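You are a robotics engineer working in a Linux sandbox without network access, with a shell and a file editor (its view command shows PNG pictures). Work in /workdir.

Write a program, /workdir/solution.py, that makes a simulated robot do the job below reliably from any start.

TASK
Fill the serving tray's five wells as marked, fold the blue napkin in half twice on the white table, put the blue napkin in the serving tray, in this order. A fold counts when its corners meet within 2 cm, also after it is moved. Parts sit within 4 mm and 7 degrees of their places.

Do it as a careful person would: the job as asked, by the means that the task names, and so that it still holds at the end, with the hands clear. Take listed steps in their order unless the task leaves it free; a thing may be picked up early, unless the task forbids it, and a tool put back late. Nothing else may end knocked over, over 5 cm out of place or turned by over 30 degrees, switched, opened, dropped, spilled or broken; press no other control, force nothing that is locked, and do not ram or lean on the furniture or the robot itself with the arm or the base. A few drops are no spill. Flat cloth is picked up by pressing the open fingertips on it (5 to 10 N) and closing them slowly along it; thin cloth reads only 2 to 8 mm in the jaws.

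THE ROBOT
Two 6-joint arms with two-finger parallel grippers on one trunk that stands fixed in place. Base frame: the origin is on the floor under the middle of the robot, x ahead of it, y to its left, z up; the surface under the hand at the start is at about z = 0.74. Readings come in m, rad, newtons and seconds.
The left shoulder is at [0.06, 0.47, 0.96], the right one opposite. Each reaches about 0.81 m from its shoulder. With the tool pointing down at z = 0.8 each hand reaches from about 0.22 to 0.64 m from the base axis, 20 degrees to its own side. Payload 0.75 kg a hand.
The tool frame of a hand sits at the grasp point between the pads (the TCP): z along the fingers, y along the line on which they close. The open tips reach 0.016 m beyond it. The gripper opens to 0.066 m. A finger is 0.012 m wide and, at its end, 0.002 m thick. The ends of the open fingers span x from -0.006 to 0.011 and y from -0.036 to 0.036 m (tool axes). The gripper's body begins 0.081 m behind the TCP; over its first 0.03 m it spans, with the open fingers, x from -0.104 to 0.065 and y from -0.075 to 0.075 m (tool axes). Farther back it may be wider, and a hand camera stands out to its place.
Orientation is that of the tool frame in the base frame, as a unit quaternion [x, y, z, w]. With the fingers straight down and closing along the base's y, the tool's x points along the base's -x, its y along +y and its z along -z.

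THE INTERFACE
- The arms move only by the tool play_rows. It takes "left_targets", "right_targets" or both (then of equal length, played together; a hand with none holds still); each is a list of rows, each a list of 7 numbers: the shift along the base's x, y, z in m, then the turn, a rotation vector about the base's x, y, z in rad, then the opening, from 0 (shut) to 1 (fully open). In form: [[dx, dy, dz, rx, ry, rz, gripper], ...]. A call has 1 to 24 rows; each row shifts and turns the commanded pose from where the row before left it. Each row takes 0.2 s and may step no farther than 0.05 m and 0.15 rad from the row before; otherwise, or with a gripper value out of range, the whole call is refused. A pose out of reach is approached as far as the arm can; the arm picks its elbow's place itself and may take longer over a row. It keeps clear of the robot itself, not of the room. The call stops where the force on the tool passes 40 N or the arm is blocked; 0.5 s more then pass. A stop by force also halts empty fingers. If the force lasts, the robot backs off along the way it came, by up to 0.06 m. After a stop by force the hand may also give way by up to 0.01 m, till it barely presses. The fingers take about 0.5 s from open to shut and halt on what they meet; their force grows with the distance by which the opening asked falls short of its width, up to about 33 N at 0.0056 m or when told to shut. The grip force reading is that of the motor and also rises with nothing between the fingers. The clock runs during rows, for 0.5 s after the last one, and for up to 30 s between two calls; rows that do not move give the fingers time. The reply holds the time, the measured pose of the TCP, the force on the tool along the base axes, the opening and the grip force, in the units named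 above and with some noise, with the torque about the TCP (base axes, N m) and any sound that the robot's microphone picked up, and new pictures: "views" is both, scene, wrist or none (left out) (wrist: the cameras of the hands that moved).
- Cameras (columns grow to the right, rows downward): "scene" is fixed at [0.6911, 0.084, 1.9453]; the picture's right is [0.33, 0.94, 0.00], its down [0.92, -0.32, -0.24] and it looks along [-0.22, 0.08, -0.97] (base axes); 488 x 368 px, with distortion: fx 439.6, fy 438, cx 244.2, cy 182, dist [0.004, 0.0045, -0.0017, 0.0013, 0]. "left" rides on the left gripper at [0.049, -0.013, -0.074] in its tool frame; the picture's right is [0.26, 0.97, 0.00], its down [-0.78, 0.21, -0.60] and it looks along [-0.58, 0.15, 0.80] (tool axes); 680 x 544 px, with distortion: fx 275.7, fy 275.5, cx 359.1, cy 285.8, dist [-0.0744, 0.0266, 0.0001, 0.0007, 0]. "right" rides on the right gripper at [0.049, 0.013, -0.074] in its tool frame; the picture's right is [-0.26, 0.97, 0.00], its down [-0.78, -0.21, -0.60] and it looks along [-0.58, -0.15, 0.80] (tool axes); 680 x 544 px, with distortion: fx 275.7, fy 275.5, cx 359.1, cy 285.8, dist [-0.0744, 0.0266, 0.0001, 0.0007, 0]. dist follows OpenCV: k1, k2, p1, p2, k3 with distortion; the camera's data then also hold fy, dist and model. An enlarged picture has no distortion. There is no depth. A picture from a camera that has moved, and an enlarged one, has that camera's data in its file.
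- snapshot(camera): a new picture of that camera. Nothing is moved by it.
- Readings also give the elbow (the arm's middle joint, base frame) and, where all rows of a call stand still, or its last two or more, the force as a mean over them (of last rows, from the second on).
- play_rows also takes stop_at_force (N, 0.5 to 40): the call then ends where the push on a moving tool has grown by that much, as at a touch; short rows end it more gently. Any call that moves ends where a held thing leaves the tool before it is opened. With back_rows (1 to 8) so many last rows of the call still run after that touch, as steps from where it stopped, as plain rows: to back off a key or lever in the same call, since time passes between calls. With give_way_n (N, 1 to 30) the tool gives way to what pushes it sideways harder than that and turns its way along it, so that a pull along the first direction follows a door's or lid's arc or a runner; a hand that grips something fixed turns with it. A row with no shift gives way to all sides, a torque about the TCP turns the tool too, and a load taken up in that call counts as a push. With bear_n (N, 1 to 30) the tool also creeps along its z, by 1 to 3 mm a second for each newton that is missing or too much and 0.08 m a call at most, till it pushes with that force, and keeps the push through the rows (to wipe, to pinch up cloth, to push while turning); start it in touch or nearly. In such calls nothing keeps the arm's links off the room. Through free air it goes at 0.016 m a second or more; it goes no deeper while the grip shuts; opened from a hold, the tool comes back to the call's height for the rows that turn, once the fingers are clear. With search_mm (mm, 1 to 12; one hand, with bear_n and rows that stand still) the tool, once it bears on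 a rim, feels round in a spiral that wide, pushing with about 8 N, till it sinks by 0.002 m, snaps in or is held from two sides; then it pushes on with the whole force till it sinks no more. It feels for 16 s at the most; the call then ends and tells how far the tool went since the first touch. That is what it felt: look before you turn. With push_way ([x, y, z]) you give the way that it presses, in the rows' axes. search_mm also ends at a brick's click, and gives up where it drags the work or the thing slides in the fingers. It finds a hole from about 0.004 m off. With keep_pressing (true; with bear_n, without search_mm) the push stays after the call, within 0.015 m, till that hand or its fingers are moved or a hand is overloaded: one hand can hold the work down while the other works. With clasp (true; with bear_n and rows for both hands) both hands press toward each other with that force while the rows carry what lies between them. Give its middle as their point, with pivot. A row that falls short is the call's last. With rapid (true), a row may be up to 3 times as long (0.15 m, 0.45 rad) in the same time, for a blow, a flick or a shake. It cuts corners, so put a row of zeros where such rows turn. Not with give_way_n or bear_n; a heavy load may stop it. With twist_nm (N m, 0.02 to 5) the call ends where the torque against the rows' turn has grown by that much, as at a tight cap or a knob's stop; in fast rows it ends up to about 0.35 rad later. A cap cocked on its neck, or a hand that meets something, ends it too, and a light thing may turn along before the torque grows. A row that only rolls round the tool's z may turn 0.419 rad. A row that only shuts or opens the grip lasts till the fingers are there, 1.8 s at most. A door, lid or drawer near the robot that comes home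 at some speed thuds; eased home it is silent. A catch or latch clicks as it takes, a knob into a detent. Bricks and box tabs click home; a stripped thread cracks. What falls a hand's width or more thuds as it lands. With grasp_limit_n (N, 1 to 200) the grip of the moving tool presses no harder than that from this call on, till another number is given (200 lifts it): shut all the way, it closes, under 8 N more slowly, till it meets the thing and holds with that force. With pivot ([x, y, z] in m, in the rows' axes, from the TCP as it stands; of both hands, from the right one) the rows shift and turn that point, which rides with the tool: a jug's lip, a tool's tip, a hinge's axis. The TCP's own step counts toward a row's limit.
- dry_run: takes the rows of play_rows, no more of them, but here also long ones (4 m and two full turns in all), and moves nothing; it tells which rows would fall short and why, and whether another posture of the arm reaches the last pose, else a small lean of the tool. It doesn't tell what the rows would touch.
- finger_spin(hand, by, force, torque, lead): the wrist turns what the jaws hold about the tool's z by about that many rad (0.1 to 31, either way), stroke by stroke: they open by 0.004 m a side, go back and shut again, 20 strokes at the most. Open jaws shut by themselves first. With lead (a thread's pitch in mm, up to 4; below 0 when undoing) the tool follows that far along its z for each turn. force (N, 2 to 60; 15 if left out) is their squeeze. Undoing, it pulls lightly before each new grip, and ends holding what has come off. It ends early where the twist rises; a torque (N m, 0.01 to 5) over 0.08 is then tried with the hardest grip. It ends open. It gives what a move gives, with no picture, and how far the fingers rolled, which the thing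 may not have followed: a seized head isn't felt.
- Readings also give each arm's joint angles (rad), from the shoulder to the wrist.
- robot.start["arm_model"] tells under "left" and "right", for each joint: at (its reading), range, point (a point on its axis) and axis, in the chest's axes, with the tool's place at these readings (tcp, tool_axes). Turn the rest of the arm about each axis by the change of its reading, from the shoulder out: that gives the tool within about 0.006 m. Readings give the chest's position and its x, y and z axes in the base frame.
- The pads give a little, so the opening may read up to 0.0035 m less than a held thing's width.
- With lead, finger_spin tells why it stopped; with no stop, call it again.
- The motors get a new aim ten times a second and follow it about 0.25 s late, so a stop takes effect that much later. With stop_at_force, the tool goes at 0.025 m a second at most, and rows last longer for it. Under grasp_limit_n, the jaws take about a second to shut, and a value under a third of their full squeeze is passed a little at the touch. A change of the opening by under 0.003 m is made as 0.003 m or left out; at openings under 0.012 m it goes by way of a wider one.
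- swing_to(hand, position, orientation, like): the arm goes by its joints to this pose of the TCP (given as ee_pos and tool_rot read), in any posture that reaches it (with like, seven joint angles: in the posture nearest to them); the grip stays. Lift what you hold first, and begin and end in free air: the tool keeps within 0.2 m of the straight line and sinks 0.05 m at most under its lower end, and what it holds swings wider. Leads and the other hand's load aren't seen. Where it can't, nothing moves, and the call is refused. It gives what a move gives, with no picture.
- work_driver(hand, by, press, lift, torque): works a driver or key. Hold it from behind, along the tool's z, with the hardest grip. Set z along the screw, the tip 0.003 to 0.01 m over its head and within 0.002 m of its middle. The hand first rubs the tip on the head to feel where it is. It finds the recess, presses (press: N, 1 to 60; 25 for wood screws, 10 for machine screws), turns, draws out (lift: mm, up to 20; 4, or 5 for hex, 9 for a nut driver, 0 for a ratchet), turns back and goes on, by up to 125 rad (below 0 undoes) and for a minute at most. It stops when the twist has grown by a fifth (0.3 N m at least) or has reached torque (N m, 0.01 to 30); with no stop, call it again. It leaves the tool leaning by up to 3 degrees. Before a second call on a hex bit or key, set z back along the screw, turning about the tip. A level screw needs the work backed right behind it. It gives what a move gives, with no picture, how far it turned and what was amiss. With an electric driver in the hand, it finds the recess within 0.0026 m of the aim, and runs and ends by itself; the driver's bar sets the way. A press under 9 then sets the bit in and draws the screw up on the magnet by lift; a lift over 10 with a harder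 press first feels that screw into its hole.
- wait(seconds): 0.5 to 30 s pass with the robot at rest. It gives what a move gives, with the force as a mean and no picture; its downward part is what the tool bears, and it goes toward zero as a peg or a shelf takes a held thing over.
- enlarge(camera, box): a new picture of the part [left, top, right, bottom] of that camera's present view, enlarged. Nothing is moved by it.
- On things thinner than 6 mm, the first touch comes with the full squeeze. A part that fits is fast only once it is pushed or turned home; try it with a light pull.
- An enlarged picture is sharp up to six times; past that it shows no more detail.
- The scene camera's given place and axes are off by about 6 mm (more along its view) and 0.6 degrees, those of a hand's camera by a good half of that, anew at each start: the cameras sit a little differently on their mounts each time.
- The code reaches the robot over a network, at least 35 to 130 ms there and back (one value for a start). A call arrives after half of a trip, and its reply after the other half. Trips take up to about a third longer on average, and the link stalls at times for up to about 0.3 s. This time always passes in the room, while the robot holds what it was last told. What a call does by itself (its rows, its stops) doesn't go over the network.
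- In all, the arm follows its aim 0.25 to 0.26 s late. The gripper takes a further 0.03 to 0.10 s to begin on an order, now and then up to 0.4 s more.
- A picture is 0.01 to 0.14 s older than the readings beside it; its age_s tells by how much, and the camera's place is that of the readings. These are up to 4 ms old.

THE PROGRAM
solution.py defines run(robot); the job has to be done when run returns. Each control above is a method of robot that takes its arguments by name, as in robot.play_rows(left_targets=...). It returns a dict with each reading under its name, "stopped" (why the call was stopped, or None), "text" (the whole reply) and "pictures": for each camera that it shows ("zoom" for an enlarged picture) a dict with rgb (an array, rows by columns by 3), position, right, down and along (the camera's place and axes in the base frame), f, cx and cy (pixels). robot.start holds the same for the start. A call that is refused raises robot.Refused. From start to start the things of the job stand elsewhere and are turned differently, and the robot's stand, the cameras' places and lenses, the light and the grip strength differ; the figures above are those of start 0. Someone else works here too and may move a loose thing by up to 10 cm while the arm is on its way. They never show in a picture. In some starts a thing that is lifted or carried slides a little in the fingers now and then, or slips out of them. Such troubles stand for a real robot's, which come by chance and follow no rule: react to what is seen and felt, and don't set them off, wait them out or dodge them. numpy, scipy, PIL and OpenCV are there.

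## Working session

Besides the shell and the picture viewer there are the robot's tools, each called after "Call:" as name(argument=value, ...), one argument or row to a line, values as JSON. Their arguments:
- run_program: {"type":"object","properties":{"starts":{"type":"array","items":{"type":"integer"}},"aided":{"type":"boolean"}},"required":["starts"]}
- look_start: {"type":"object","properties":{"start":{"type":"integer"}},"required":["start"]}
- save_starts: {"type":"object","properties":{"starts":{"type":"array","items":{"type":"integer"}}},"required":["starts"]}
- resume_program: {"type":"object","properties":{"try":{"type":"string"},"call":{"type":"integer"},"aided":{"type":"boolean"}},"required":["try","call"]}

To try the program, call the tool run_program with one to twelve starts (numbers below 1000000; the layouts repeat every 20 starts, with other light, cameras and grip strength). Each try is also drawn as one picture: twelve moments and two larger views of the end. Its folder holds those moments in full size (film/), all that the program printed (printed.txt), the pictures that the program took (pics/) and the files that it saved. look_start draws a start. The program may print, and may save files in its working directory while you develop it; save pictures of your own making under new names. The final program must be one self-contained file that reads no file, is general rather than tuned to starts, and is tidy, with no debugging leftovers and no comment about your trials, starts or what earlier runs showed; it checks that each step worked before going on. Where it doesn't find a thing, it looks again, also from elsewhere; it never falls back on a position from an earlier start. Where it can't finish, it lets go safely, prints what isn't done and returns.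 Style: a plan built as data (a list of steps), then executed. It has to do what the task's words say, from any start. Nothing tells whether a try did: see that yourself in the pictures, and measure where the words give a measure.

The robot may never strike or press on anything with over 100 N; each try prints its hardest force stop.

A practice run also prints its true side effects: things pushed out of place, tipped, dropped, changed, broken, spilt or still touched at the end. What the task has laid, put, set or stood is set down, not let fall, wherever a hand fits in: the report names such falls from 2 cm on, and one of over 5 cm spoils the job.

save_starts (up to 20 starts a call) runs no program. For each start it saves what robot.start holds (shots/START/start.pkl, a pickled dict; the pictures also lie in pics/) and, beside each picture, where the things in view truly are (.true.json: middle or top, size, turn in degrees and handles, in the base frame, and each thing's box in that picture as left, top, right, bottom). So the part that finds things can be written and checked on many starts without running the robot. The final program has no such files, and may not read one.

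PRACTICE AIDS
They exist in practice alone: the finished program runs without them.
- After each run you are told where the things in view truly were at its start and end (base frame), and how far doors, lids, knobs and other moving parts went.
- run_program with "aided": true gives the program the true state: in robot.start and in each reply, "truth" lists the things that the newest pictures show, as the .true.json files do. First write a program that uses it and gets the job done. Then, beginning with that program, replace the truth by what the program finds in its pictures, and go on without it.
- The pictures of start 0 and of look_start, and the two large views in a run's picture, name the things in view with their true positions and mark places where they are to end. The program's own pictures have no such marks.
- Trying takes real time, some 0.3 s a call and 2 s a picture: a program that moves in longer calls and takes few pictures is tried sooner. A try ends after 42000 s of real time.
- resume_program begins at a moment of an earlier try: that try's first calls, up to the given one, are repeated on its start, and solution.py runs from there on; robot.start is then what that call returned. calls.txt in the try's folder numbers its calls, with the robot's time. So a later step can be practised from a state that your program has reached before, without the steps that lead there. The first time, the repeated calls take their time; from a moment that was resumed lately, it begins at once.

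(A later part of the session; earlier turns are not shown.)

```bash
cd /workdir && cat src/d_tray_see.py
```

```text
# ---------------------------------------------------------------- seeing the tray and its parts

# The tray's frame lies on the table under its middle, with x along the row of wells and y toward that row.
TRAY_HALF = np.array([0.1495, 0.165])
BLOCK_Y, BLOCK_TOP, RIM_TOP, FLOOR_TOP, WELL_FLOOR = 0.075, 0.032, 0.0242, 0.006, 0.018
WELL_Y, LABEL_Y, LABEL_HALF = 0.1283, 0.087, np.array([0.02235, 0.00776])
BAY_MIDDLE, BAY_HALF = np.array([0.0, -0.0415, FLOOR_TOP]), np.array([0.141, 0.115])
TRAY_BOXES = np.array([[[-0.15, 0.073, 0], [0.15, 0.165, BLOCK_TOP]], [[-0.15, -0.165, 0], [0.15, -0.156, RIM_TOP]],
                       [[-0.15, -0.165, 0], [-0.141, 0.075, RIM_TOP]], [[0.141, -0.165, 0], [0.15, 0.075, RIM_TOP]],
                       [[-0.15, -0.165, 0], [0.15, 0.165, FLOOR_TOP]]])
WELL_LOOK, SIDE_LOOK = (0.45, 0.5, 0.5, 0.0), (0.5, 0.75, 0.9, 0.5)
CORNER_SIGNS = np.array([[-1, -1], [1, -1], [1, 1], [-1, 1]])

# A part's top is a bright ring as wide as its wall, or a cap with holes; hue is log(red / green) and log(blue / green)
# there. It is held depth below its top. Its well lies behind the label with its name, which has the given look.
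Part = namedtuple("Part", "name radius foot height wall holes hue contrast depth well_x well_radius label")
GLASS = Part("juice glass", 0.028, 0.0245, 0.080, 0.0024, 0, (0.05, 0.0), 0.1, 0.009, -0.11246, 0.02733, (-0.46, -0.77, -0.91, 0.4))
DIP = Part("dip pot", 0.025, 0.0215, 0.046, 0.003, 0, (-0.4, -0.3), 0.3, 0.003, -0.04316, 0.02436, (0.09, -0.54, -0.36, 0.25))
BUTTER = Part("butter pot", 0.0215, 0.018, 0.042, 0.003, 0, (0.15, -0.9), 0.3, 0.003, 0.02012, 0.02084, (-0.64, -0.76, -0.15, 0.35))
SALT = Part("salt shaker", 0.013, 0.013, 0.0535, 0.0, 6, (0.03, 0.0), 0.4, 0.011, 0.07341, 0.01531, (-0.69, -0.91, -1.03, 0.45))
PEPPER = Part("pepper shaker", 0.013, 0.013, 0.0535, 0.0, 3, (0.03, 0.0), 0.4, 0.011, 0.12135, 0.01518, (0.6, 0.43, 0.3, 0.0))
PARTS = (BUTTER, DIP, SALT, PEPPER, GLASS)
HOLE_RING, CAP_RISE = 0.0055, 0.0012
LEAST_MATCH = 0.3


def ring(count):
    angles = np.arange(count) * 2 * np.pi / count
    return np.stack([np.cos(angles), np.sin(angles), 0 * angles], 1)


def tray_edges(eye):
    """The tray's edges as seen from this point, all in the tray's frame."""
    edges = Edges()
    for part in PARTS:
        edges += Edges.circle([part.well_x, WELL_Y, BLOCK_TOP], part.well_radius, WELL_LOOK, 24)
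        corners = np.c_[[part.well_x, LABEL_Y] + CORNER_SIGNS * LABEL_HALF, [BLOCK_TOP] * 4]
        for index, count in enumerate((11, 4, 11, 4)):
            edges += Edges.line(corners[index], corners[(index + 1) % 4], part.label, count)
    x, y = TRAY_HALF
    corners = np.array([[-x, -y], [x, -y], [x, BLOCK_Y], [x, y], [-x, y], [-x, BLOCK_Y]])
    for start, end in zip(corners, np.roll(corners, -1, 0)):
        facing = np.cross([*(end - start), 0], UP)[:2] @ (eye[:2] - start) > 0
        height = 0 if facing else BLOCK_TOP if min(start[1], end[1]) >= BLOCK_Y else RIM_TOP
        edges += Edges.line([*start, height], [*end, height], SIDE_LOOK, int(np.linalg.norm(end - start) / 0.008))
    return edges


def spot_tray(view):
    """The tray's frame, roughly: where its brown shape and its two coloured labels match the picture best."""
    plan = Map(view, (0.0, -0.6), (1.1, 0.85), TABLE_Z + RIM_TOP, 0.005)
    red, green, blue = np.moveaxis(np.log(plan.shade + 0.03), -1, 0)
    brown = np.clip((red - blue - 0.15) / 0.15, 0, 1) * (green < -0.6) * (red > green)
    layers = np.dstack([brown, blue > -0.4, green - red > 0.25, (green - blue > 0.5) & (green > -0.8)]).astype(np.float32)
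    offsets = np.arange(-48, 49) * plan.cell
    options = []
    for yaw in np.radians(np.arange(0, 360, 4)):
        local = (grid(offsets, offsets, [0]) @ turn(UP * yaw)).reshape(len(offsets), len(offsets), 3)[..., :2]
        beyond = (abs(local) - TRAY_HALF).max(-1)
        labels = [(abs(local - [part.well_x, LABEL_Y]) < LABEL_HALF + 0.002).all(-1) for part in (DIP, BUTTER)]
        shapes = [beyond < 0, (beyond > 0) & (beyond < 0.02), *labels]
        template = np.dstack([shape * weight / shape.sum() for shape, weight in zip(shapes, (3, 1, 0.6, 0.6))])
        _, score, _, cell = cv2.minMaxLoc(cv2.matchTemplate(layers, template.astype(np.float32), cv2.TM_CCORR))
        options.append((score, yaw, plan.place(np.add(cell, 48))[0]))
    _, yaw, middle = max(options, key=lambda option: option[0])
    return flat(middle, yaw)


def fit_tray(view, frame):
    """The tray's frame from a rough one, and how far the scene camera has to be moved for its size to be right.

    None if the tray is not there.
    """
    camera = inverse(frame) @ view.camera
    edges, shifts = tray_edges(camera[:3, 3]), np.arange(-0.018, 0.0181, 0.003)
    rough = best_camera(view, edges, camera, np.zeros(3), grid(shifts, shifts, [0], [0], [0], 4 * shifts), 3)
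    steps = np.c_[np.eye(6)[:, [0, 1, 5]] * [0.01, 0.01, 0.05], np.r_[0.015 * unit(rough[:3, 3]), 0, 0, 0]]
    fit = Fit(view, lambda x: edges, lambda x: nudged(rough, steps @ x, np.zeros(3)), np.zeros(4), (5, 3, 3))
    note("tray fit", fit.count, round(fit.share, 2), 1e3 * steps @ fit.x)
    if fit.share < 0.45:
        return None
    frame = view.camera @ inverse(nudged(rough, steps[:, :3] @ fit.x[:3], np.zeros(3)))
    return frame, frame[:3, :3] @ steps[:3, 3] * fit.x[3]


def circle_colours(view, frame, steps, radii, count):
    """The log colours on circles round the frame's origin after each of the steps, and where the first is in view."""
    circles = (np.reshape(radii, (-1, 1, 1)) * ring(count)).reshape(-1, 3) @ frame[:3, :3].T
    points = frame[:3, 3] + steps[:, None, :3] + circles + np.cross(steps[:, None, 3:], circles)
    pixels = view.project(points).reshape(len(steps), len(radii), count, 2)
    return np.log(view.colour(pixels) + 8), view.sees(pixels[:, 0])


def top_match(view, part, frame, steps, width):
    """How well the picture shows the part's top after each of these steps from the frame at its middle; 1 is best."""
    radii = part.radius + np.array([width, -width, width - part.wall, -width - part.wall][:4 if part.wall else 2])
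    colours, seen = circle_colours(view, frame, steps, radii, 36)
    hues = colours[:, 1, :, ::2] - colours[:, 1, :, 1:2]
    light = colours[..., 1:].mean(-1) if part.hue[1] > -0.1 else colours[..., 1]
    rises = [light[:, 1] - light[:, 0]] + ([light[:, 2] - light[:, 3]] if part.wall else [])
    rise = np.mean([np.maximum(np.tanh(rise / part.contrast), -0.4) for rise in rises], 0)
    return (rise * np.exp(-((hues - part.hue) ** 2).sum(-1) / 0.3) * seen).sum(1) / np.maximum(seen.sum(1), 22)


def outline(view, part, frame, count=48):
    """Points round the part as the camera sees it with its top at the frame, and the directions that lead out of it."""
    rims = apply(frame, np.r_[part.radius * ring(32), part.foot * ring(32) - UP * part.height])
    hull = rims[cv2.convexHull(view.project(rims).astype(np.float32), returnPoints=False)[:, 0]]
    hull = np.r_[hull, hull[:1]]
    ways = np.r_[0, np.cumsum(np.linalg.norm(np.diff(view.project(hull), axis=0), axis=1))]
    points = np.stack([np.interp(np.arange(count) * ways[-1] / count, ways, values) for values in hull.T], 1)
    return points, unit(np.cross(np.roll(points, -1, 0) - np.roll(points, 1, 0), points - view.camera[:3, 3]))


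def outline_match(view, part, frame, steps, width):
    """How well the picture shows the part's outline after each of the steps, against any background."""
    points, outward = outline(view, part, frame)
    points = points + steps[:, None, :3] + np.cross(steps[:, None, 3:], points - frame[:3, 3])
    pixels = [view.project(points + side * 0.7 * width * outward) for side in (-1, 1)]
    inner, outer = (np.log(view.colour(each) + 8) for each in pixels)
    seen = view.sees(pixels[1])
    return (np.tanh(np.linalg.norm(inner - outer, axis=-1) / 0.5) * seen).sum(1) / np.maximum(seen.sum(1), 24)


def close_match(view, part, frame, steps, width):
    """The same from near by: by both edges of a rim, by the holes in a cap, or by the outline if the cap is edge-on."""
    if part.wall:
        radii = part.radius + 0.45 * np.array([width, -width] * 2) - [0, 0, part.wall, part.wall]
        colours, _ = circle_colours(view, frame, steps, radii, 48)
        return np.tanh(np.linalg.norm(colours[:, ::2] - colours[:, 1::2], axis=-1) / (2 * part.contrast)).mean((1, 2))
    if unit(view.camera[:3, 3] - frame[:3, 3]) @ frame[:3, 2] < 0.42:
        return outline_match(view, part, frame, steps, width)
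    colours, _ = circle_colours(view, frame @ pose(UP * CAP_RISE), steps, HOLE_RING + np.array([0, -0.002, 0.002]), 48)
    light = colours.mean(-1)
    dark = np.tanh((light[:, 1:].min(1) - light[:, 0]) / 0.5)
    dark -= np.maximum(np.roll(dark, 3, 1), np.roll(dark, -3, 1)).clip(0)
    return dark.clip(0).reshape(len(steps), part.holes, -1).mean(1).max(1)


def refine_top(view, part, frame, ways, reach, match=top_match):
    """The frame of the part's top, sought up to reach along each of the ways (steps of length 1), and its match."""
    for spacing, width in ((0.0015 if match is top_match else 0.001, 0.0014), (0.0004, 0.001), (0.00015, 0.0008)):
        offsets = spacing * np.arange(-round(reach / spacing), round(reach / spacing) + 1)
        steps = grid(*[offsets] * len(ways)) @ ways
        scores = match(view, part, frame, steps, width)
        frame, reach = nudged(frame, steps[scores.argmax()]), spacing
    return frame, scores.max()


def side_light(views, part, top):
    """How light the part's side is, from the pictures that show it."""
    lights, weights = [], []
    for view in views:
        eye = view.camera[:3, 3] - top[:3, 3]
        pixels = view.project(top[:3, 3] + part.radius * level(heading(eye)) - np.outer(np.linspace(0.02, 0.04, 6), UP))
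        lights.append(view.colour(pixels)[:, 2].mean() / view.white)
        weights.append(view.sees(pixels).all() * np.clip(np.linalg.norm(eye[:2]) - part.radius, 0, 0.4 * eye[2]) / eye[2])
    return np.average(lights, weights=np.square(weights) + 1e-9)


def ground_height(points):
    """How high a part stands at these places in the tray's frame: on the table, in the bay, on the block or in a well."""
    on_tray = (abs(points[:, :2]) < TRAY_HALF).all(1)
    in_well = np.min([np.hypot(points[:, 0] - part.well_x, points[:, 1] - WELL_Y) for part in PARTS], 0) < 0.012
    return np.select([in_well, on_tray & (points[:, 1] > BLOCK_Y), on_tray], [WELL_FLOOR + 0.003, BLOCK_TOP, FLOOR_TOP], 0.0)


def spot_parts(view, parts, tray, reach, taken):
    """The frames of these parts' tops within reach of the tray's bay, apart from the places that are taken."""
    offsets = np.arange(-reach, reach, 0.002)
    places = grid(offsets, offsets, [0]) + BAY_MIDDLE * [1, 1, 0]
    places = apply(tray, places + np.outer(ground_height(places), UP))
    found = {}
    for part in parts:
        free, frame = places, pose(UP * part.height)
        for other, top in {**taken, **found}.items():
            free = free[np.linalg.norm((free - top[:3, 3])[:, :2], axis=1) > 0.9 * (part.radius + other.radius)]
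        steps = np.c_[free, 0 * free]
        scores = np.concatenate([top_match(view, part, frame, chunk, 0.0015) for chunk in np.array_split(steps, 20)])
        top, score = refine_top(view, part, nudged(frame, steps[scores.argmax()]), np.eye(6)[:2], 0.003)
        note("spotted", part.name, round(score, 2), 1e3 * top[:3, 3])
        if score > LEAST_MATCH:
            found[part] = top
    return found
```

```bash
cd /workdir && cat src/e_fill.py
```

```text
# ---------------------------------------------------------------- filling the wells

DOWN = [0, 0, -1]
PAD = np.array([0.0025, 0.0, 0.0])
CRUISE_Z = TABLE_Z + 0.138
PARKS = {"left": ([0.24, 0.56, 1.0], [0.12, 0.70, 1.0]), "right": ([0.24, -0.50, 1.0], [0.12, -0.66, 1.0])}
ROBOT_PLATE = np.array([[[-0.3, -0.7, 0.0], [0.19, 0.7, 0.84]]])
HAND_BOXES = np.array([[[-0.026, -0.076, -0.098], [0.026, 0.076, -0.068]], [[-0.106, -0.023, -0.135], [-0.03, 0.023, -0.092]],
                       [[0.02, -0.03, -0.088], [0.066, 0.03, -0.062]], [[-0.03, -0.03, -0.23], [0.03, 0.03, -0.098]]])
HAND_POINTS = np.concatenate([grid(*np.linspace(low, high, 5).T) for low, high in HAND_BOXES])


def hand_points(opening):
    """Points on the hand, in the tool's frame."""
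    fingers = [(x, side * (opening / 2 + 0.003 + 0.34 * back), TIP[2] - back) for back in np.arange(0, 0.085, 0.007)
               for x in np.linspace(-0.002 - 0.35 * back, 0.009 + 0.2 * back, 3) for side in (-1, 1)]
    return np.r_[HAND_POINTS, fingers]


def box_distance(points, boxes):
    beyond = np.maximum(boxes[:, 0] - points[:, None], points[:, None] - boxes[:, 1])
    return np.linalg.norm(np.maximum(beyond, 0), axis=2).min()


def cruising(arm, tool):
    """This pose, raised if need be till the hand clears all that stands on the table."""
    return arm.leaning(raised(tool, max(0.0, CRUISE_Z - tool[2, 3])), spare=0.008)


def park(body, arms, place=0):
    """Takes the hands out of the scene camera's way."""
    body.travel({arm: [cruising(arm, arm.tool), pose(PARKS[arm.name][place], pointing_down(-0.3 * arm.hand))] for arm in arms})


class Tray:
    """Where the tray stands and where the top of each part is; the parts' frames are kept in the tray's frame."""

    def __init__(self):
        self.frame, self.tops, self.seated = np.eye(4), {}, set()

    def top(self, part):
        return self.frame @ self.tops[part]

    def seat(self, part):
        """Where the part's top is when it stands in its well."""
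        return self.frame @ pose([part.well_x, WELL_Y, WELL_FLOOR + part.height])

    def is_seated(self, view, part):
        top, match = refine_top(view, part, self.seat(part), np.eye(6)[:2], 0.006)
        note("seated?", part.name, round(match, 2), 1e3 * gap(self.seat(part), top)[:2])
        return match > LEAST_MATCH and np.linalg.norm(gap(self.seat(part), top)[:2]) < 0.004

    def put(self, part, top):
        self.tops[part] = inverse(self.frame) @ top

    def survey(self, body):
        """Finds the tray and its parts from above, with the arms parked elsewhere if something is missing."""
        for place in range(2):
            park(body, body.arms.values(), place)
            rough = spot_tray(body.scene_view())
            view = body.scene_view(apply(rough, np.c_[CORNER_SIGNS * (TRAY_HALF + 0.04), np.zeros(4)]))
            found = fit_tray(view, rough)
            if found is None:
                continue
            self.frame, shift = found
            body.scene_shift += shift
            view.camera[:3, 3] += shift
            tops = {part: self.seat(part) for part in PARTS if self.is_seated(view, part)}
            self.seated = set(tops)
            for reach in (0.17, 0.28):
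                missing = [part for part in PARTS if part not in tops]
                tops.update(spot_parts(view, missing, self.frame, reach, tops))
            self.tops = {part: inverse(self.frame) @ top for part, top in tops.items()}
            if len(tops) == len(PARTS):
                break
        if not self.tops:
            raise Trouble("the tray and its parts are not in sight")
        return view

    def look(self, body, arm, loose=0.001):
        """The hand camera's picture, placed by the tray's edges in it; None if they are not where they should be."""
        view = body.hand_view(arm)
        for part in self.tops:
            ends = [apply(self.top(part), part.radius * ring(12) - UP * depth) for depth in (0, part.height)]
            cv2.fillConvexPoly(view.hidden, cv2.convexHull(view.project(np.concatenate(ends)).astype(np.int32)), 1)
        for slide in (loose, 0.004):
            moved = arm.take_bearings(view, lambda eye: tray_edges(apply(inverse(self.frame), eye)).moved(self.frame), slide)
            if moved is not None:
                self.frame = moved @ self.frame
                return body.hand_view(arm)
        return None

    def clearance(self, points, apart=None):
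        """How near these points come to the tray and the parts other than apart."""
        local = apply(inverse(self.frame), points)
        distances = [box_distance(local, TRAY_BOXES)]
        for part, top in self.tops.items():
            if part != apart:
                beyond = np.c_[np.linalg.norm(local[:, :2] - top[:2, 3], axis=1) - part.radius, local[:, 2] - top[2, 3]]
                distances.append(np.linalg.norm(np.maximum(beyond, 0), axis=1).min())
        return min(distances)


def get_bearings(body, tray):
    """Finds the tray and the parts, learns how the left hand truly lies, and tells the two shakers apart."""
    arm, views = body.left, [tray.survey(body)]
    for turned, aside in ((-0.7, 0.03), (0.7, -0.03), (0.0, 0.06), (-1.4, -0.06)):
        middle = tray.frame[:3, 3] + UP * 0.165
        yaw = arm.bearing(middle) + turned
        over = arm.leaning(pose(middle + aside * np.cross(UP, level(arm.bearing(middle))), pointing_down(yaw)), spare=0.03)
        body.travel({arm: over}, {arm: FULL_OPENING}, views="wrist")
        views += filter(None, [tray.look(body, arm)])
        if len(views) > 2:
            break
    if len(views) < 2:
        raise Trouble("the left hand's camera does not find the tray")
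    loose = [part for part in (PEPPER, SALT) if part in tray.tops and part not in tray.seated]
    lights = sorted((side_light(views, part, tray.top(part)), index) for index, part in enumerate(loose))
    note("shakers", lights)
    if len(loose) == 2:
        tray.tops[PEPPER], tray.tops[SALT] = [tray.tops[loose[index]] for _, index in lights]
    elif loose and not tray.seated & {PEPPER, SALT}:
        tray.tops[SALT if lights[0][0] > 0.24 else PEPPER] = tray.tops.pop(loose[0])


def holding(part, top, axes):
    """The tool's pose when it holds the part whose top is there."""
    return pose(top[:3, 3] - UP * part.depth - axes[:3, :3] @ PAD, axes)


def wide_opening(part):
    return min(FULL_OPENING, 2 * part.radius + 0.022)


def choose_grips(arm, tray, part, tried):
    """The tool's axes for taking the part and for seating it: equally leant, in reach, clear, and with a good view.

    Those like the tried ones are shunned.
    """
    landmarks = apply(tray.frame, tray_edges(UP).points)

    def options(top, lean, opening):
        for yaw in np.radians(np.arange(0, 360, 12)):
            tool = holding(part, top, pointing_down(yaw, lean))
            if not arm.reaches(tool, 0.012):
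                continue
            points = apply(tool, hand_points(opening))
            room = min(tray.clearance(points, part), box_distance(points, ROBOT_PLATE))
            seen = apply(inverse(tool @ arm.mount), landmarks)
            in_view = (abs(seen[:, 0]) < 1.1 * seen[:, 2]) & (abs(seen[:, 1] + 0.6 * seen[:, 2]) < 0.4 * seen[:, 2])
            if room > 0.002:
                again = sum(np.linalg.norm(gap(tool, other)) < 0.3 for other in tried)
                strain = 12 * max(0.0, arm.span(tool) - 0.54)
                yield 0.008 / min(room, 0.014) + 20 / (in_view.sum() + 8) + 0.4 * again + strain, arm.angles_for(tool)[5], tool

    choices = []
    for lean in np.radians([0, 8, -8, 16, -16, 22, -22, 28, -28, 33, -33, 38, -38, 43, -43]):
        if choices and min(choice[0] for choice in choices) < 1.4 + 1.5 * abs(lean):
            break
        if part.holes and lean < -0.3:
            continue
        places = list(options(tray.seat(part), lean, 2 * part.radius + 0.008))
        for cost, roll, pick in options(tray.top(part), lean, wide_opening(part)) if places else ():
            choices += [(cost + more + 1.5 * abs(lean) + 0.2 * abs(end - roll) + 0.05 * abs(roll - arm.angles[5]), pick, place)
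                        for more, end, place in places if abs(end - roll) < 2.2]
    if not choices:
        raise Trouble(f"there is no room to hold the {part.name}")
    cost, pick, place = min(choices, key=lambda choice: choice[0])
    note("grips", part.name, round(cost, 2), "lean", np.degrees(np.arccos(min(1, -pick[2, 2]))).round(), np.sign(pick[2, 0]), np.degrees([arm.angles_for(t)[5] for t in (pick, place)]),
         "room", round(1e3 * tray.clearance(apply(pick, hand_points(wide_opening(part))), part)), round(1e3 * tray.clearance(apply(place, hand_points(2 * part.radius + 0.008)), part)))
    return pick, place


def take_part(body, tray, part, axes):
    """Grips the part where it stands; returns the frame of its top in the tool's frame, or None if that failed."""
    arm = body.left

    def over(height):
        return raised(holding(part, tray.top(part), axes), height + part.depth + TIP[2])

    def sight(*searches):
        view, top = tray.look(body, arm) or body.hand_view(arm), tray.top(part)
        for match, reach in searches:
            top, score = refine_top(view, part, top, np.eye(6)[:2], reach, match)
            note("sighted", part.name, round(score, 2), 1e3 * gap(tray.top(part), top)[:2], 1e3 * gap(holding(part, top, axes), arm.tool)[:3])
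            if score < LEAST_MATCH:
                return False
        tray.put(part, top)
        return True

    body.travel({arm: [cruising(arm, arm.tool), cruising(arm, over(0.02)), over(0.02)]}, {arm: wide_opening(part)}, views="wrist")
    if not sight((top_match, 0.015)):
        return None
    if np.linalg.norm(gap(arm.tool, over(0.02))[:2]) > 0.006:
        body.travel({arm: over(0.016)})
    body.ease(arm, PAD, apply(over(0.005), PAD), 0.012, views="wrist")
    if not sight((top_match, 0.005), (close_match, 0.003)):
        return None
    goal = apply(tray.top(part), -UP * part.depth)
    if not body.ease(arm, PAD, goal, 0.012) and apply(arm.tool, PAD)[2] < goal[2] + 0.005:
        body.grip({arm: 0.0}, rows=3, views="wrist")
        if abs(arm.width - 2 * part.radius + 0.001) < 0.005 and sight((close_match, 0.005)):
            return inverse(arm.tool) @ tray.top(part)
        body.grip({arm: wide_opening(part)})
    body.move({arm: raised(arm.tool, 0.04)}, step=0.02)
    return None


def carry_way(arm, tray, part, held, goal):
    """The lowest way to the goal on which the hand and the part in it clear the other things."""
    foot = apply(held, np.concatenate([part.radius * ring(12) - UP * share * part.height for share in (0.5, 1)]))
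    points = np.r_[hand_points(arm.width), foot]
    for height in np.arange(goal[2, 3], goal[2, 3] + 0.09, 0.008):
        ends = [raised(tool, max(0.0, height - tool[2, 3])) for tool in (arm.tool, goal)]
        if min(tray.clearance(apply(tool, points), part) for tool in straight(*ends, 0.01)[:-1] or ends) > 0.012:
            break
    return [*ends, goal]


def find_in_hand(view, part, top, across):
    """The frame of the held part's top, expected at top, with across the line on which the fingers close.

    None if the part has tilted or slid too far to be seated.
    """
    ways = np.array([[*np.cross(across, UP), 0, 0, 0], [*UP, 0, 0, 0], [0, 0, 0, *(25 * across)]])
    slid, best = refine_top(view, part, top, ways if part.wall else np.eye(6)[:2], 0.008, close_match)
    same, step = close_match(view, part, top, np.zeros((1, 6)), 0.0008)[0], gap(top, slid)
    note("in hand", round(same, 2), round(best, 2), 1e3 * step)
    if same > max(LEAST_MATCH, best - 0.15):
        return top
    slight = np.linalg.norm(step[3:]) < 0.06 if part.wall else np.linalg.norm(step[:2]) < 0.001
    return slid if slight and best > LEAST_MATCH else None


def seat_part(body, tray, part, held, axes):
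    """Lowers the held part into its well and lets go; False, with the hand raised, if it slides or does not go in."""
    arm, depth = body.left, BLOCK_TOP - WELL_FLOOR

    def over_well():
        top = pose(tray.seat(part)[:3, 3] + UP * (depth + 0.018), axes[:3, :3] @ held[:3, :3])
        return nudged(top, np.r_[0, 0, 0, np.cross(top[:3, 2], UP)]) @ inverse(held)

    def rim():
        return apply(tray.frame, [part.well_x, WELL_Y, BLOCK_TOP])

    def foot():
        """The place of the part's foot from the middle of the well's rim, by a look at both."""
        nonlocal held
        tray.put(part, arm.tool @ held)
        view = tray.look(body, arm) if arm.width > part.radius else None
        top = view and find_in_hand(view, part, arm.tool @ held, arm.tool[:3, 1])
        if top is None:
            raise Trouble(f"the {part.name} or the tray has moved")
        held = inverse(arm.tool) @ top
        note("foot", part.name, 1e3 * (apply(top, -UP * part.height) - rim()))
        return apply(top, -UP * part.height) - rim()

    def lower(height):
        body.ease(arm, apply(held, -UP * part.height), rim() + UP * height, 0.004, views="wrist")
        return foot()

    try:
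        body.travel({arm: carry_way(arm, tray, part, held, over_well())}, step=0.03, views="wrist")
        if np.linalg.norm(foot()[:2]) > 0.006:
            body.travel({arm: over_well()})
        for height in (0.011, 0.006, 0.004, 0.003, 0.002):
            if np.linalg.norm(lower(height)[:2]) < 0.0008 and height < 0.01:
                break
        lower(-0.002)
        if lower(-depth - 0.0015)[2] > 0.004 - depth:
            note("SEARCH", body.grip({arm: 0.0}, rows=3, bear_n=6, search_mm=4, push_way=DOWN, views="wrist"))
            if foot()[2] > 0.004 - depth:
                raise Trouble(f"the {part.name} is caught on the rim")
    except Trouble as trouble:
        note("NOT SEATED", trouble)
        body.move({arm: raised(arm.tool, 0.03)}, step=0.015)
        return False
    body.grip({arm: 2 * part.radius + 0.008}, rows=2)
    body.travel({arm: raised(arm.aim_tool, 0.045)}, step=0.015, views="wrist")
    tray.put(part, tray.seat(part))
    return True


def put_back(body, tray, part, held, grip):
    """Stands the held part where it was taken; grip is the tool's pose of that moment in the tray's frame."""
    arm = body.left
    if arm.width > part.radius and tray.look(body, arm) is None:
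        tray.survey(body)
    if arm.width > part.radius:
        body.travel({arm: carry_way(arm, tray, part, held, raised(tray.frame @ grip, 0.045))}, step=0.03)
        body.travel({arm: raised(tray.frame @ grip, 0.012)}, step=0.015)
        body.grip({arm: 0.0}, rows=7, bear_n=2, push_way=DOWN)
    body.grip({arm: wide_opening(part)}, rows=4)
    body.move({arm: raised(arm.tool, 0.045)}, step=0.015)


def fill_well(body, tray, part):
    """Takes the part to its well; if it is not where it was seen, slides or is lost, it is sought and taken again."""
    arm, tried = body.left, []
    for attempt in range(7):
        if attempt:
            get_bearings(body, tray)
        if part in tray.tops and part not in tray.seated:
            pick, place = choose_grips(arm, tray, part, tried)
            tried += [pick, place]
            held = take_part(body, tray, part, pick)
            if held is None:
                continue
            grip = inverse(tray.frame) @ arm.tool
            if not seat_part(body, tray, part, held, place):
                put_back(body, tray, part, held, grip)
            elif tray.is_seated(tray.look(body, arm) or body.hand_view(arm), part):
                tray.seated.add(part)
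        if part in tray.seated:
            return
    raise Trouble(f"the {part.name} is not in its well")
```

```bash
cd /workdir && sed -n 88,160p src/b_arm.py
```

```text
        Plain rows keep the lead as it is. A row that moves the fingers gets a small shift, or it would wait for them.
        """
        rows, commands, aim, angles, opening = [], [self.command], self.aim, self.angles_for(self.aim), self.opening
        for reading, width in plan:
            if plain:
                command = nudged(reading, gap(self.aim, self.command))
            else:
                before, angles = angles, self.angles_for(reading)
                self.senses = np.clip(self.senses + wrap(angles - before) / 0.001, -1, 1)
                self.trim *= np.exp(-np.linalg.norm(gap(aim, reading)[:3]) / 0.1)
                command = nudged(reading, self.lead(angles) + self.trim)
            step = gap(commands[-1], command)
            if len(plan) > 2 and width != opening and np.linalg.norm(step[:2]) < 0.00095:
                step[:2] += unit(reading[:2, 0]) * np.copysign(0.001, step[:2] @ reading[:2, 0])
            step /= max(1.0, np.linalg.norm(step[:3]) / 0.0495, np.linalg.norm(step[3:]) / 0.148)
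            rows.append([*step.tolist(), float(np.clip(width / FULL_OPENING, 0, 1))])
            commands.append(nudged(commands[-1], step))
            aim, opening = reading, width
        return rows, commands[1:]

    def kinematics(self, angles):
        """The tool's pose at these joint angles, and how it moves with each of them."""
        frame, axes, points = np.eye(4), [], []
        for axis, point, change in zip(self.joint_axes, self.joint_points, angles - self.rest_angles):
            axes.append(frame[:3, :3] @ axis)
            points.append(apply(frame, point))
            rotation = cv2.Rodrigues(axis * change)[0]
            frame = frame @ pose(point - rotation @ point, rotation)
        tool = frame @ self.rest_tool
        return tool, np.r_[np.cross(axes, tool[:3, 3] - points).T, np.transpose(axes)]

    def angles_for(self, tool, wrist=None):
        """The joint angles that give this pose, with the elbow up and the wrist bent down (1), up (-1) or as it is."""
        reach = apply(tool, self.wrist) - self.shoulder
        rest_reach = self.joint_points[4] - self.shoulder
        swing = wrap(heading(reach) - heading(rest_reach)) * self.joint_axes[0, 2]
        angles = np.r_[self.rest_angles[0] + swing, 0.3, 1.6, 0.0, 1.2, 0.0]
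        angles[5] = turn_vector(tool[:3, :3] @ self.kinematics(angles)[0][:3, :3].T) @ self.kinematics(angles)[1][3:, 5]
        for _ in range(14):
            reached, slopes = self.kinematics(angles)
            step = np.linalg.solve(slopes.T @ slopes + 1e-5 * np.eye(6), slopes.T @ gap(reached, tool))
            angles = angles + step / max(1.0, 2.5 * abs(step).max())
            if abs(step).max() < 2e-4:
                break
        if angles[4] * (wrist or self.angles[4]) < 0:
            angles[3:] = angles[3:] * [1, -1, 1] + [np.pi, 0, np.pi]
        return np.r_[angles[:3], wrap(angles[3:])]

    def bring(self, angles, joints, point, target):
        """Changes these three of the angles till the point, given in the tool's frame, is at the target."""
        for _ in range(5):
            tool, slopes = self.kinematics(angles)
            moves = slopes[:3, joints] + np.cross(slopes[3:, joints].T, tool[:3, :3] @ point).T
            angles[joints] += np.linalg.solve(moves.T @ moves + 1e-5 * np.eye(3), moves.T @ (target - apply(tool, point)))
        return self.kinematics(angles)[0]

    def wrist_way(self, angles, wrist_angles, tips):
        """Readings that take the fingertips through these points while the wrist's joints turn evenly to these angles."""
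        angles, way = angles.copy(), []
        for tip, wrist in zip(tips, np.linspace(angles[3:], wrist_angles, len(tips) + 1)[1:]):
            angles[3:] = wrist
            way.append(self.bring(angles, [0, 1, 2], TIP, tip))
        return way

    def span(self, tool):
        """How far the arm is stretched; a wrist below the shoulder counts for more, as the shoulder nears its stop."""
        reach = apply(tool, self.wrist) - self.shoulder - self.shift
        return np.linalg.norm(reach) + 0.28 * max(0.0, -reach[2])

    @property
    def shift(self):
        """Where the base's origin lies by the scene camera's reckoning."""
```

```bash
cd /workdir && cat src/f_fold.py
```

```text
# ---------------------------------------------------------------- taking hold of cloth

# A pinch: the tool's pose and opening as the fingertips meet the table, and its pose at each width while they shut.
Pinch = namedtuple("Pinch", "tool opening at")
X, Y = np.eye(3)[:2]
THINNEST_HOLD = 0.0009


def astride(arm, point, yaw, opening, spare=0.012):
    """A pinch in which both fingers gather the cloth toward the point between them."""
    tool = tip_at(point, pointing_down(yaw))
    tool = arm.leaning(tool, tool[:3, 1], spare)
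    return Pinch(tool, opening, lambda width: tool)


def nip(anchor, outward, opening, axes, tilt, lag):
    """A pinch in which one finger stays on the cloth at the anchor and the other one sweeps the border up against it.

    The hand tilts, so that the sweeping finger keeps to the bare table.
    """
    tilted = turn(np.cross(UP, outward) * tilt)

    def at(width):
        sweeper = on_table(anchor) + outward * (width - lag * min(1, (opening - width) / 0.018)) + UP * 0.006 * abs(axes[2, 0])
        return tip_at(sweeper - tilted @ outward * width / 2, tilted @ axes[:3, :3])

    return Pinch(at(opening), opening, at)


def backed_off(arm, tool):
    return arm.leaning(raised(tool @ pose(-0.05 * UP), 0.045), tool[:3, 1], 0.006)


def lift_off(body, arms):
    body.move({arm: [raised(arm.tool, 0.025), backed_off(arm, arm.tool)] for arm in arms}, step=0.025)


def press(body, edges, pinches, force, hover, tries=1, **options):
    """Presses the open fingertips on the cloth; False if the hand cameras do not find its edges where they were.

    With more than one try, a hand that lands off its place or with one finger higher is set down anew.
    """
    body.travel({arm: [cruising(arm, arm.tool), backed_off(arm, each.tool)] for arm, each in pinches.items()},
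                {arm: each.opening for arm, each in pinches.items()}, views="wrist")
    goals = {}
    for arm, each in pinches.items():
        if arm.take_bearings(body.hand_view(arm), lambda eye: edges, 0.002 * (hover > 0.02)) is None:
            return False
        out = level(arm.bearing(each.tool[:3, 3]))
        give = np.r_[-(0.0004 + 0.00045 * force) * out, 0.009 * np.cross(UP, out)]
        goals[arm] = raised(nudged(each.tool, give, apply(each.tool, TIP)), hover)
    for left_over in range(tries)[::-1]:
        body.travel(goals)
        body.play({arm: [arm.reading_for(goal)] * (6 + int(hover / 0.003)) for arm, goal in goals.items()},
                  bear_n=force, push_way=DOWN, views="wrist", **options)
        for arm, goal in list(goals.items()):
            tool = pinches[arm].tool
            error = np.r_[(apply(arm.tool, TIP) - apply(tool, TIP)) * [1, 1, 0], gap(tool, arm.tool)[3:]]
            note("pressed", arm.name, 1e3 * (apply(arm.tool, TIP) - apply(tool, TIP)), np.degrees(error[3:]))
            goals[arm] = nudged(goal, -0.8 * error, apply(goal, TIP))
            if abs(error[:3] @ tool[:3, 1]) < 0.002 and abs(error[3:] @ np.cross(UP, tool[:3, 1])) < 0.0095:
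                del goals[arm]
        if not goals or not left_over:
            return True
        lift_off(body, goals)


def drag(body, edges, holds, shift, force):
    """Presses the open fingertips on the cloth and draws it along by the shift, or till it is taut."""
    if press(body, edges, holds, force, 0.012):
        body.play({arm: straight(arm.aim, pose(arm.aim[:3, 3] + shift, arm.aim), 0.006) for arm in holds}, bear_n=force, push_way=DOWN)
        for arm, each in holds.items(): note("dragged", arm.name, 1e3 * (apply(arm.tool, TIP) - apply(each.tool, TIP)))
        lift_off(body, holds)


def pinch(body, edges, pinches, force, hover, tries=1):
    """Shuts the pressed fingertips along the cloth; False, with the cloth let go again, if one has caught nothing."""
    def sweep(shares):
        widths = {arm: np.r_[np.linspace(each.opening, 0.013, 11), np.zeros(4)][shares] for arm, each in pinches.items()}
        ways = {arm: [nudged(arm.aim, gap(each.at(arm.opening), each.at(width))) for width in widths[arm]] for arm, each in pinches.items()}
        body.play(ways, widths, bear_n=force, push_way=DOWN, views="wrist")

    if not press(body, edges, pinches, force, hover, tries):
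        return False
    sweep(np.arange(1, 15))
    for arm, each in pinches.items(): note("closed", arm.name, 1e3 * (apply(arm.tool, TIP) - apply(each.at(0), TIP)), np.degrees(gap(each.at(0), arm.tool)[3:]), "WIDTH", round(1e3 * arm.width, 1))
    nap("closed")
    missed = [arm for arm in pinches if arm.width < THINNEST_HOLD]
    if missed:
        lift_off(body, missed)
        pinches = {arm: each for arm, each in pinches.items() if arm not in missed}
        if pinches:
            sweep(np.arange(10, -1, -1))
            lift_off(body, pinches)
    return not missed


def check_hold(arms):
    if min(arm.width for arm in arms) < THINNEST_HOLD:
        raise Trouble("the napkin has slipped out of the fingers")


def let_go(body, arm, outward, opening, way_off=((0, 0.03), (0, 0.08))):
    """Opens the hand so that the finger on the cloth's side stays and the held tail can fall outward.

    Then the hand leaves by these steps outward and up.
    """
    apart = arm.tool[:3, 1] * np.sign(arm.tool[:3, 1] @ outward)
    widths = np.linspace(0.014, opening, 4)
    tools = [pose(arm.tool[:3, 3] + apart * width / 2, arm.tool) for width in widths]
    body.play({arm: [arm.reading_for(tool) for tool in tools]}, {arm: widths}, views="wrist")
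    nap("opened")
    body.move({arm: [arm.leaning(pose(out * outward + height * UP) @ tools[-1], spare=0.004) for out, height in way_off]}, step=0.015, views="wrist")


# ---------------------------------------------------------------- the first fold

CREASE_X, HANGING = 0.364, 0.1575
SCOOP_WAYS = np.radians([-42, -50, -86])
SCOOP_LEAN, SCOOP_OPENING, SCOOP_HEIGHT, HOLD_LEAN = np.radians(57), 0.055, 0.005, np.radians(47)


def scooping(tip, way, lean, opening):
    """The tool with one finger under the other and the lower one's tip at this point, leant along the heading way."""
    tilt = turn(np.cross(level(way), UP) * lean)
    return tip_at(tip + tilt @ level(way) * opening / 2, tilt @ pointing_down(way - np.pi / 2))


def lower_tip(arm):
    return apply(arm.tool, TIP - Y * arm.width / 2)


def draw_clear(body, tray, cloth):
    """Draws the open napkin to the right if it lies too near the tray for the left hand; True if it lay clear."""
    arm, (frame, _) = body.right, cloth.box()
    side = cloth.border(frame[:3, 3], frame[:3, 1])
    hand = apply(astride(body.left, side - 0.024 * frame[:3, 1], heading(-frame[:3, 1]), 0.05).tool, hand_points(0.05))
    for way in np.arange(0, 0.12, 0.01):
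        if min(tray.clearance(points - way * Y) for points in (hand, cloth.outline)) > 0.018 + 0.015 * (way > 0):
            break
    note("draw clear", way)
    hold = astride(arm, cloth.border(frame[:3, 3], -frame[:3, 1]) + 0.035 * frame[:3, 1], heading(frame[:3, 1]), 0.062)
    if way:
        drag(body, cloth.edges, {arm: hold}, -(way + 0.008) * Y, 4)
    return not way


def smooth(body, cloth):
    """Draws the open napkin's near half toward the robot, so that a ridge in its middle flattens out."""
    frame, _ = cloth.box()
    points = {arm: apply(frame, [-0.08, -0.13 * arm.hand, 0]) for arm in body.arms.values()}
    drag(body, cloth.edges, {arm: astride(arm, point, arm.bearing(point), 0.05) for arm, point in points.items()}, -0.045 * frame[:3, 0], 4)


def take_sides(body, tray, weave):
    """Pinches the open napkin at the middles of its left and right side; returns the two pinches."""
    left, right, ridged = body.left, body.right, False
    for attempt in range(8):
        park(body, body.arms.values(), attempt % 2)
        try:
            cloth = see_napkin(body, 0.0015)
            if ridged:
                ridged = False
                smooth(body, cloth)
                continue
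            if attempt < 3 and not draw_clear(body, tray, cloth):
                continue
            weave.learn(cloth); map_truth(weave)
        except Trouble:
            continue
        points = {left: weave.at(0, HALF_SIDE - 0.024), right: weave.at(0, 0.018 - HALF_SIDE)}
        line = points[left] - points[right]
        pinches = {arm: astride(arm, point, heading(line * arm.hand), 0.047) for arm, point in points.items()}
        if pinch(body, cloth.edges, pinches, 4, 0.01, 4):
            return pinches
        ridged = True
    raise Trouble("the open napkin is not found or not caught")


def crease_end(arm, tray):
    """How far to the left the folded napkin can be held, with room for the hand to lie low along its end."""
    def hand(ahead, way, lean=SCOOP_LEAN, opening=SCOOP_OPENING):
        tool = scooping(np.array([CREASE_X + ahead, 0.17 * ahead, TABLE_Z + 0.004]), way, lean, opening)
        return apply(tool, np.r_[hand_points(opening), arm.wrist + grid(*[[-0.04, 0, 0.04]] * 3)])

    points = np.concatenate([hand(0, SCOOP_WAYS[0]), hand(0.04, SCOOP_WAYS[1]), hand(0.085, SCOOP_WAYS[1]),
                             *[hand(0.13, way) for way in np.linspace(*SCOOP_WAYS[1:], 4)], hand(0.13, SCOOP_WAYS[2], HOLD_LEAN, 0)])
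    return next((y for y in np.arange(0.045, -0.04, -0.005) if tray.clearance(points + y * Y) > 0.016), -0.04)


def fold_once(body, tray, weave):
    """Hangs the napkin by the middles of its sides and lays it down doubled, with the crease toward the robot.

    The left hand turns its wrist over on the way, and stays with its lower finger under the crease's end.
    """
    left, right = body.left, body.right
    spots = {arm: each.tool for arm, each in take_sides(body, tray, weave).items()}
    origin = flat(apply(spots[left], TIP), heading(apply(spots[left], TIP) - apply(spots[right], TIP)) - np.pi / 2)
    left_y = crease_end(left, tray); note("left_y", left_y)

    def hands(frame):
        return {arm: arm.leaning(frame @ inverse(origin) @ spot, spare=0.012) for arm, spot in spots.items()}

    def above(ahead, height, roll=0.0):
        return pose([CREASE_X + ahead, left_y, TABLE_Z + height] + left.shift * [1, 1, 0], turn(-Y * roll))

    body.travel({arm: raised(arm.tool, 0.04) for arm in spots}, step=0.02)
    run = 1.18 * HANGING + 0.03
    top, start = pose(origin[:3, 3] - 0.02 * X + UP * (HANGING + 0.024), origin), above(run, HANGING + 0.024, 0.13)
    poses = [hands(frame) for frame in [between(origin, top, 0.5), top] + [between(top, start, k / 4) for k in range(1, 5)]]
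    body.move({arm: [each[arm] for each in poses] for arm in spots}, step=0.025, rest=2, views="wrist")
    nap("hanging")
    check_hold(spots)
    frames = [start]
    for frame in (above(run / 2 + 0.015, HANGING / 2 + 0.02, 0.2), above(0.03, 0.018, 0.26), above(0, 0.009, 0.26)):
        frames += straight(frames[-1], frame, 0.018)
    poses = [hands(frame) for frame in frames]
    tips = np.array([apply(each[left], TIP) for each in poses])
    last = left.reading_for(scooping(tips[-1], SCOOP_WAYS[0], np.radians(44), 0), -1)
    tips += np.linspace(apply(left.aim, TIP) - tips[0], apply(last, TIP) - tips[-1], len(tips))
    wrist = left.angles_for(last, -1)[3:]
    way = left.wrist_way(left.angles_for(left.aim), [wrist[0], 0.2, wrist[2]], [tips[0]] * 10)
    body.play({left: way + way[-1:]})
    over = left.wrist_way(left.angles_for(way[-1], 1), [wrist[0], -0.2, wrist[2]], [tips[0]] * 2)[-1]
    body.swing(left, over, -1)
    way = left.wrist_way(left.angles_for(over, -1), wrist, tips[1:])
    body.play({left: way + way[-1:], right: [right.reading_for(each[right]) for each in poses[1:]]}, views="wrist")
    nap("laid")
    check_hold(spots)
    if left.angles[4] > 0:
        raise Trouble("the left wrist did not stay turned over")
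    body.move({right: raised(right.tool, 0.003)}, {right: 0.02}, rest=1)
    away = [hands(above(*place))[right] for place in ((-0.022, 0.02, 0.13), (-0.03, 0.05), (-0.02, 0.1))]
    body.move({right: away}, step=0.025)
    strip = see_strip(body, weave)
    spread("fold1", weave.frame)
    sides = apply(inverse(weave.frame), [strip.border(weave.at(0.06, y), way * weave.frame[:3, 0]) for y in (-0.14, 0.1) for way in (-1, 1)])
    note("sides", ints(sides[:, 0]))
    if np.ptp(sides[:, 0]) > HALF_SIDE + 0.035:
        raise Trouble("the corners of the first fold do not meet")


def see_strip(body, weave):
    """Looks at the napkin folded once, with the right hand out of the way, and finds the frame of its upper layer."""
    for place in (0, 1):
        park(body, [body.right], place)
        try:
            strip = see_napkin(body, 0.0035)
            frame, sides = strip.box()
            weave.follow(strip, frame @ pose([sides[0] / 2 - HALF_SIDE - 0.004, 0, 0]), lambda threads: threads[:, 0] > 0.05)
            return strip
        except Trouble:
            if place:
                raise


def flat_edges(strip, weave, left_end):
    """The edges of the upper layer's squares where it lies flat, up to this far to the left."""
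    local = apply(inverse(weave.frame), strip.edges.points)
    return strip.edges[(local[:, 0] > 0.04) & (local[:, 1] < left_end)]


# ---------------------------------------------------------------- the second fold

def take_open_corner(body, tray, weave):
    """Slides the left hand's lower finger along under the strip's end and shuts on both layers near the open corner.

    The right hand holds the strip down meanwhile.
    """
    arm, opening = body.left, SCOOP_OPENING
    for attempt in range(3):
        strip = see_strip(body, weave)
        pin = astride(body.right, weave.at(0.1, -0.03), heading(weave.frame[:3, 1]), 0.06)
        if press(body, flat_edges(strip, weave, 0.13), {body.right: pin}, 3, 0.012, keep_pressing=True):
            break
    frame = weave.frame
    first, (plough, last) = SCOOP_WAYS[0], SCOOP_WAYS[1:] + heading(frame[:3, 0])
    start = lower_tip(arm)
    low = on_table(start) + UP * SCOOP_HEIGHT + 0.006 * level(first)
    goal = weave.at(HALF_SIDE - 0.042, HALF_SIDE - 0.023) + UP * SCOOP_HEIGHT
    state("pinned", arm, low, frame)
    shares = np.linspace(0.2, 1, 5)
    tools = [scooping(start + (low - start) * share, first, np.radians(44 + 13 * share ** 2), opening * share) for share in shares]
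    body.play({arm: [arm.reading_for(tool) for tool in tools + tools[-1:]]}, {arm: [0.0, *np.maximum(opening * shares, 0.013)]}, views="wrist")
    state("open", arm, low, frame)
    arm.correct()
    turned = low + 0.3 * (goal - low) + 0.35 * frame[:3, 1] * ((goal - low) @ frame[:3, 1])
    tools = [scooping(low + share * (turned - low), first + share * (plough - first), SCOOP_LEAN, opening) for share in shares]
    body.glide(arm, tools + [scooping(tip, plough, SCOOP_LEAN, opening) for tip in ((turned + goal) / 2, goal)], 0.008, views="wrist")
    state("slid", arm, goal, frame)
    body.glide(arm, [scooping(goal, way, SCOOP_LEAN, opening) for way in np.linspace(plough, last, 8)[1:]], 0.01, views="wrist")
    state("round", arm, goal, frame)
    widths, shares = [*np.linspace(opening, 0.013, 5)[1:], 0.0, 0.0, 0.0], [0.3, 0.55, 0.8, 1, 1, 1, 1]
    tools = [scooping(goal + UP * share * (0.011 - SCOOP_HEIGHT), last, SCOOP_LEAN + share * (HOLD_LEAN - SCOOP_LEAN), width)
             for share, width in zip(shares, widths)]
    body.play({arm: [arm.reading_for(tool) for tool in tools]}, {arm: widths}, views="wrist")
    state("shut", arm, goal, frame)
    lift_off(body, [body.right])
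    check_hold([arm])


def take_closed_corner(body, weave):
    """Nips the crease's left end with the right hand; returns where the nipped place lay, and how far from the end."""
    arm = body.right
    for depth in (0.027, 0.032, 0.029, 0.036, 0.032, 0.04):
        strip = see_strip(body, weave)
        across, along = weave.frame[:3, 0], weave.frame[:3, 1]
        anchor = strip.border(weave.at(0, HALF_SIDE - 0.045), -across) + 0.018 * across + (0.045 - depth) * along
        state("seen", body.left, weave.at(HALF_SIDE, HALF_SIDE), weave.frame)
        outward = level(heading(along) + np.radians(32))
        hold = nip(anchor, outward, depth + 0.023, pointing_down(heading(outward) - np.pi / 2, np.radians(44)), V["rtilt"], V["rlag"])
        if pinch(body, flat_edges(strip, weave, 0.12), {arm: hold}, 3, 0.016):
            hands(body)
            body.move({arm: tip_at(anchor + 0.004 * across + 0.04 * UP, hold.tool)}, step=0.015, rest=1, views="wrist")
            note("test lift", round(1e3 * arm.width, 1))
            if arm.width > THINNEST_HOLD + 0.0003:
                return anchor, depth
            body.move({arm: tip_at(anchor + 0.01 * UP, hold.tool)}, step=0.015)
            let_go(body, arm, outward, 0.04)
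    raise Trouble("the napkin's closed corner is not caught")


def fold_again(body, tray, weave):
    """Lifts the strip's left end by both corners, draws the strip along, and lays that end over on the other one."""
    left, right = body.left, body.right
    see_strip(body, weave)
    held = (weave.at(HALF_SIDE, HALF_SIDE) - apply(left.tool, TIP)) @ weave.frame[:3, :3]; note("held", ints(held))
    anchor, depth = take_closed_corner(body, weave)
    tips = {right: anchor, left: on_table(apply(left.tool, TIP))}
    across = weave.frame[:3, 0]
    origin = flat(tips[left], heading(across))
    holds = {arm: inverse(origin) @ tip_at(tip + (arm is right) * 0.002 * across, arm.tool) for arm, tip in tips.items()}

    def carry(frames, step, **options):
        body.travel({arm: [arm.leaning(frame @ hold, spare=0.004) for frame in frames] for arm, hold in holds.items()}, step=step, **options)
        hands(body)
        check_hold(holds)

    def laid(back, height):
        return flat(weave.at(HALF_SIDE, -HALF_SIDE), heading(weave.frame[:3, 0])) @ pose([-held[0], V["tail"] + back, height])

    carry([origin @ pose([0, 0, 0.05])], 0.02, views="wrist")
    top = pose([origin[0, 3], 0.14 + left.shift[1], TABLE_Z + 0.19])
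    carry([origin @ pose([0, 0.01, 0.11]), top], 0.025, views="wrist")
    drawn = see_napkin(body, 0.0035)
    end = drawn.outline[drawn.outline[:, 1] < drawn.outline[:, 1].min() + 0.06]
    guess = flat([end[:, 0].max() - HALF_SIDE - 0.003, end[:, 1].min() + HALF_SIDE + 0.005], 0.0)
    weave.follow(drawn, guess, lambda threads: (threads[:, 0] > 0.05) & (threads[:, 1] < -0.06))
    state("drawn", left, weave.at(HALF_SIDE, -HALF_SIDE), weave.frame)
    holds[right][1, 3] += depth - V["rtail"] - apply(inverse(origin), anchor)[1]
    carry([laid(height - 0.014 + V["behind"], height) for height in (0.156, 0.07)], 0.02, views="wrist")
    state("half", left, weave.at(HALF_SIDE, -HALF_SIDE), weave.frame)
    carry([laid(0.008 + V["behind"], 0.022), laid(0, 0.014)], 0.012, views="both")
    state("laid", left, weave.at(HALF_SIDE, -HALF_SIDE), weave.frame)
    let_go(body, right, -weave.frame[:3, 1], 0.044)
    park(body, [right])
    let_go(body, left, -weave.frame[:3, 1], 0.046, ((0.012, 0.01), (0.03, 0.016), (0.045, 0.03), (0.045, 0.08)))
    spread("left off", weave.frame)
    body.move({left: left.leaning(top @ holds[left], spare=0.004)})
    body.swing(left, left.reading_for(pose([0.36, 0.25, 1.0], pointing_down(-1.6)), 1), 1)
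    under = weave.at(np.array([0, HALF_SIDE]), -HALF_SIDE)
    see_square(body, weave, 0.0)
    misses = weave.at(np.array([0, -HALF_SIDE]), HALF_SIDE) - under
    say("FOLD2 misses closed, open", ints(misses[:, :2]))
    if np.linalg.norm(misses, axis=1).max() > 0.035:
        raise Trouble("the corners of the second fold do not meet")


def see_square(body, weave, floor):
    """Looks at the napkin folded twice, with the hands out of the way, and finds the frame of its upper layer."""
    for place in (0, 1):
        park(body, body.arms.values(), place)
        try:
            square = see_napkin(body, floor + 0.007)
            frame, sides = square.box()
            guess = frame @ pose([sides[0] / 2 - HALF_SIDE - 0.005, HALF_SIDE + 0.005 - sides[1] / 2, 0], turn(np.pi * UP))
            weave.follow(square, guess, lambda threads: (threads[:, 0] < -0.05) & (threads[:, 1] > 0.05))
            return square
        except Trouble as t:
            note("see_square", t)
            if place:
                raise
```

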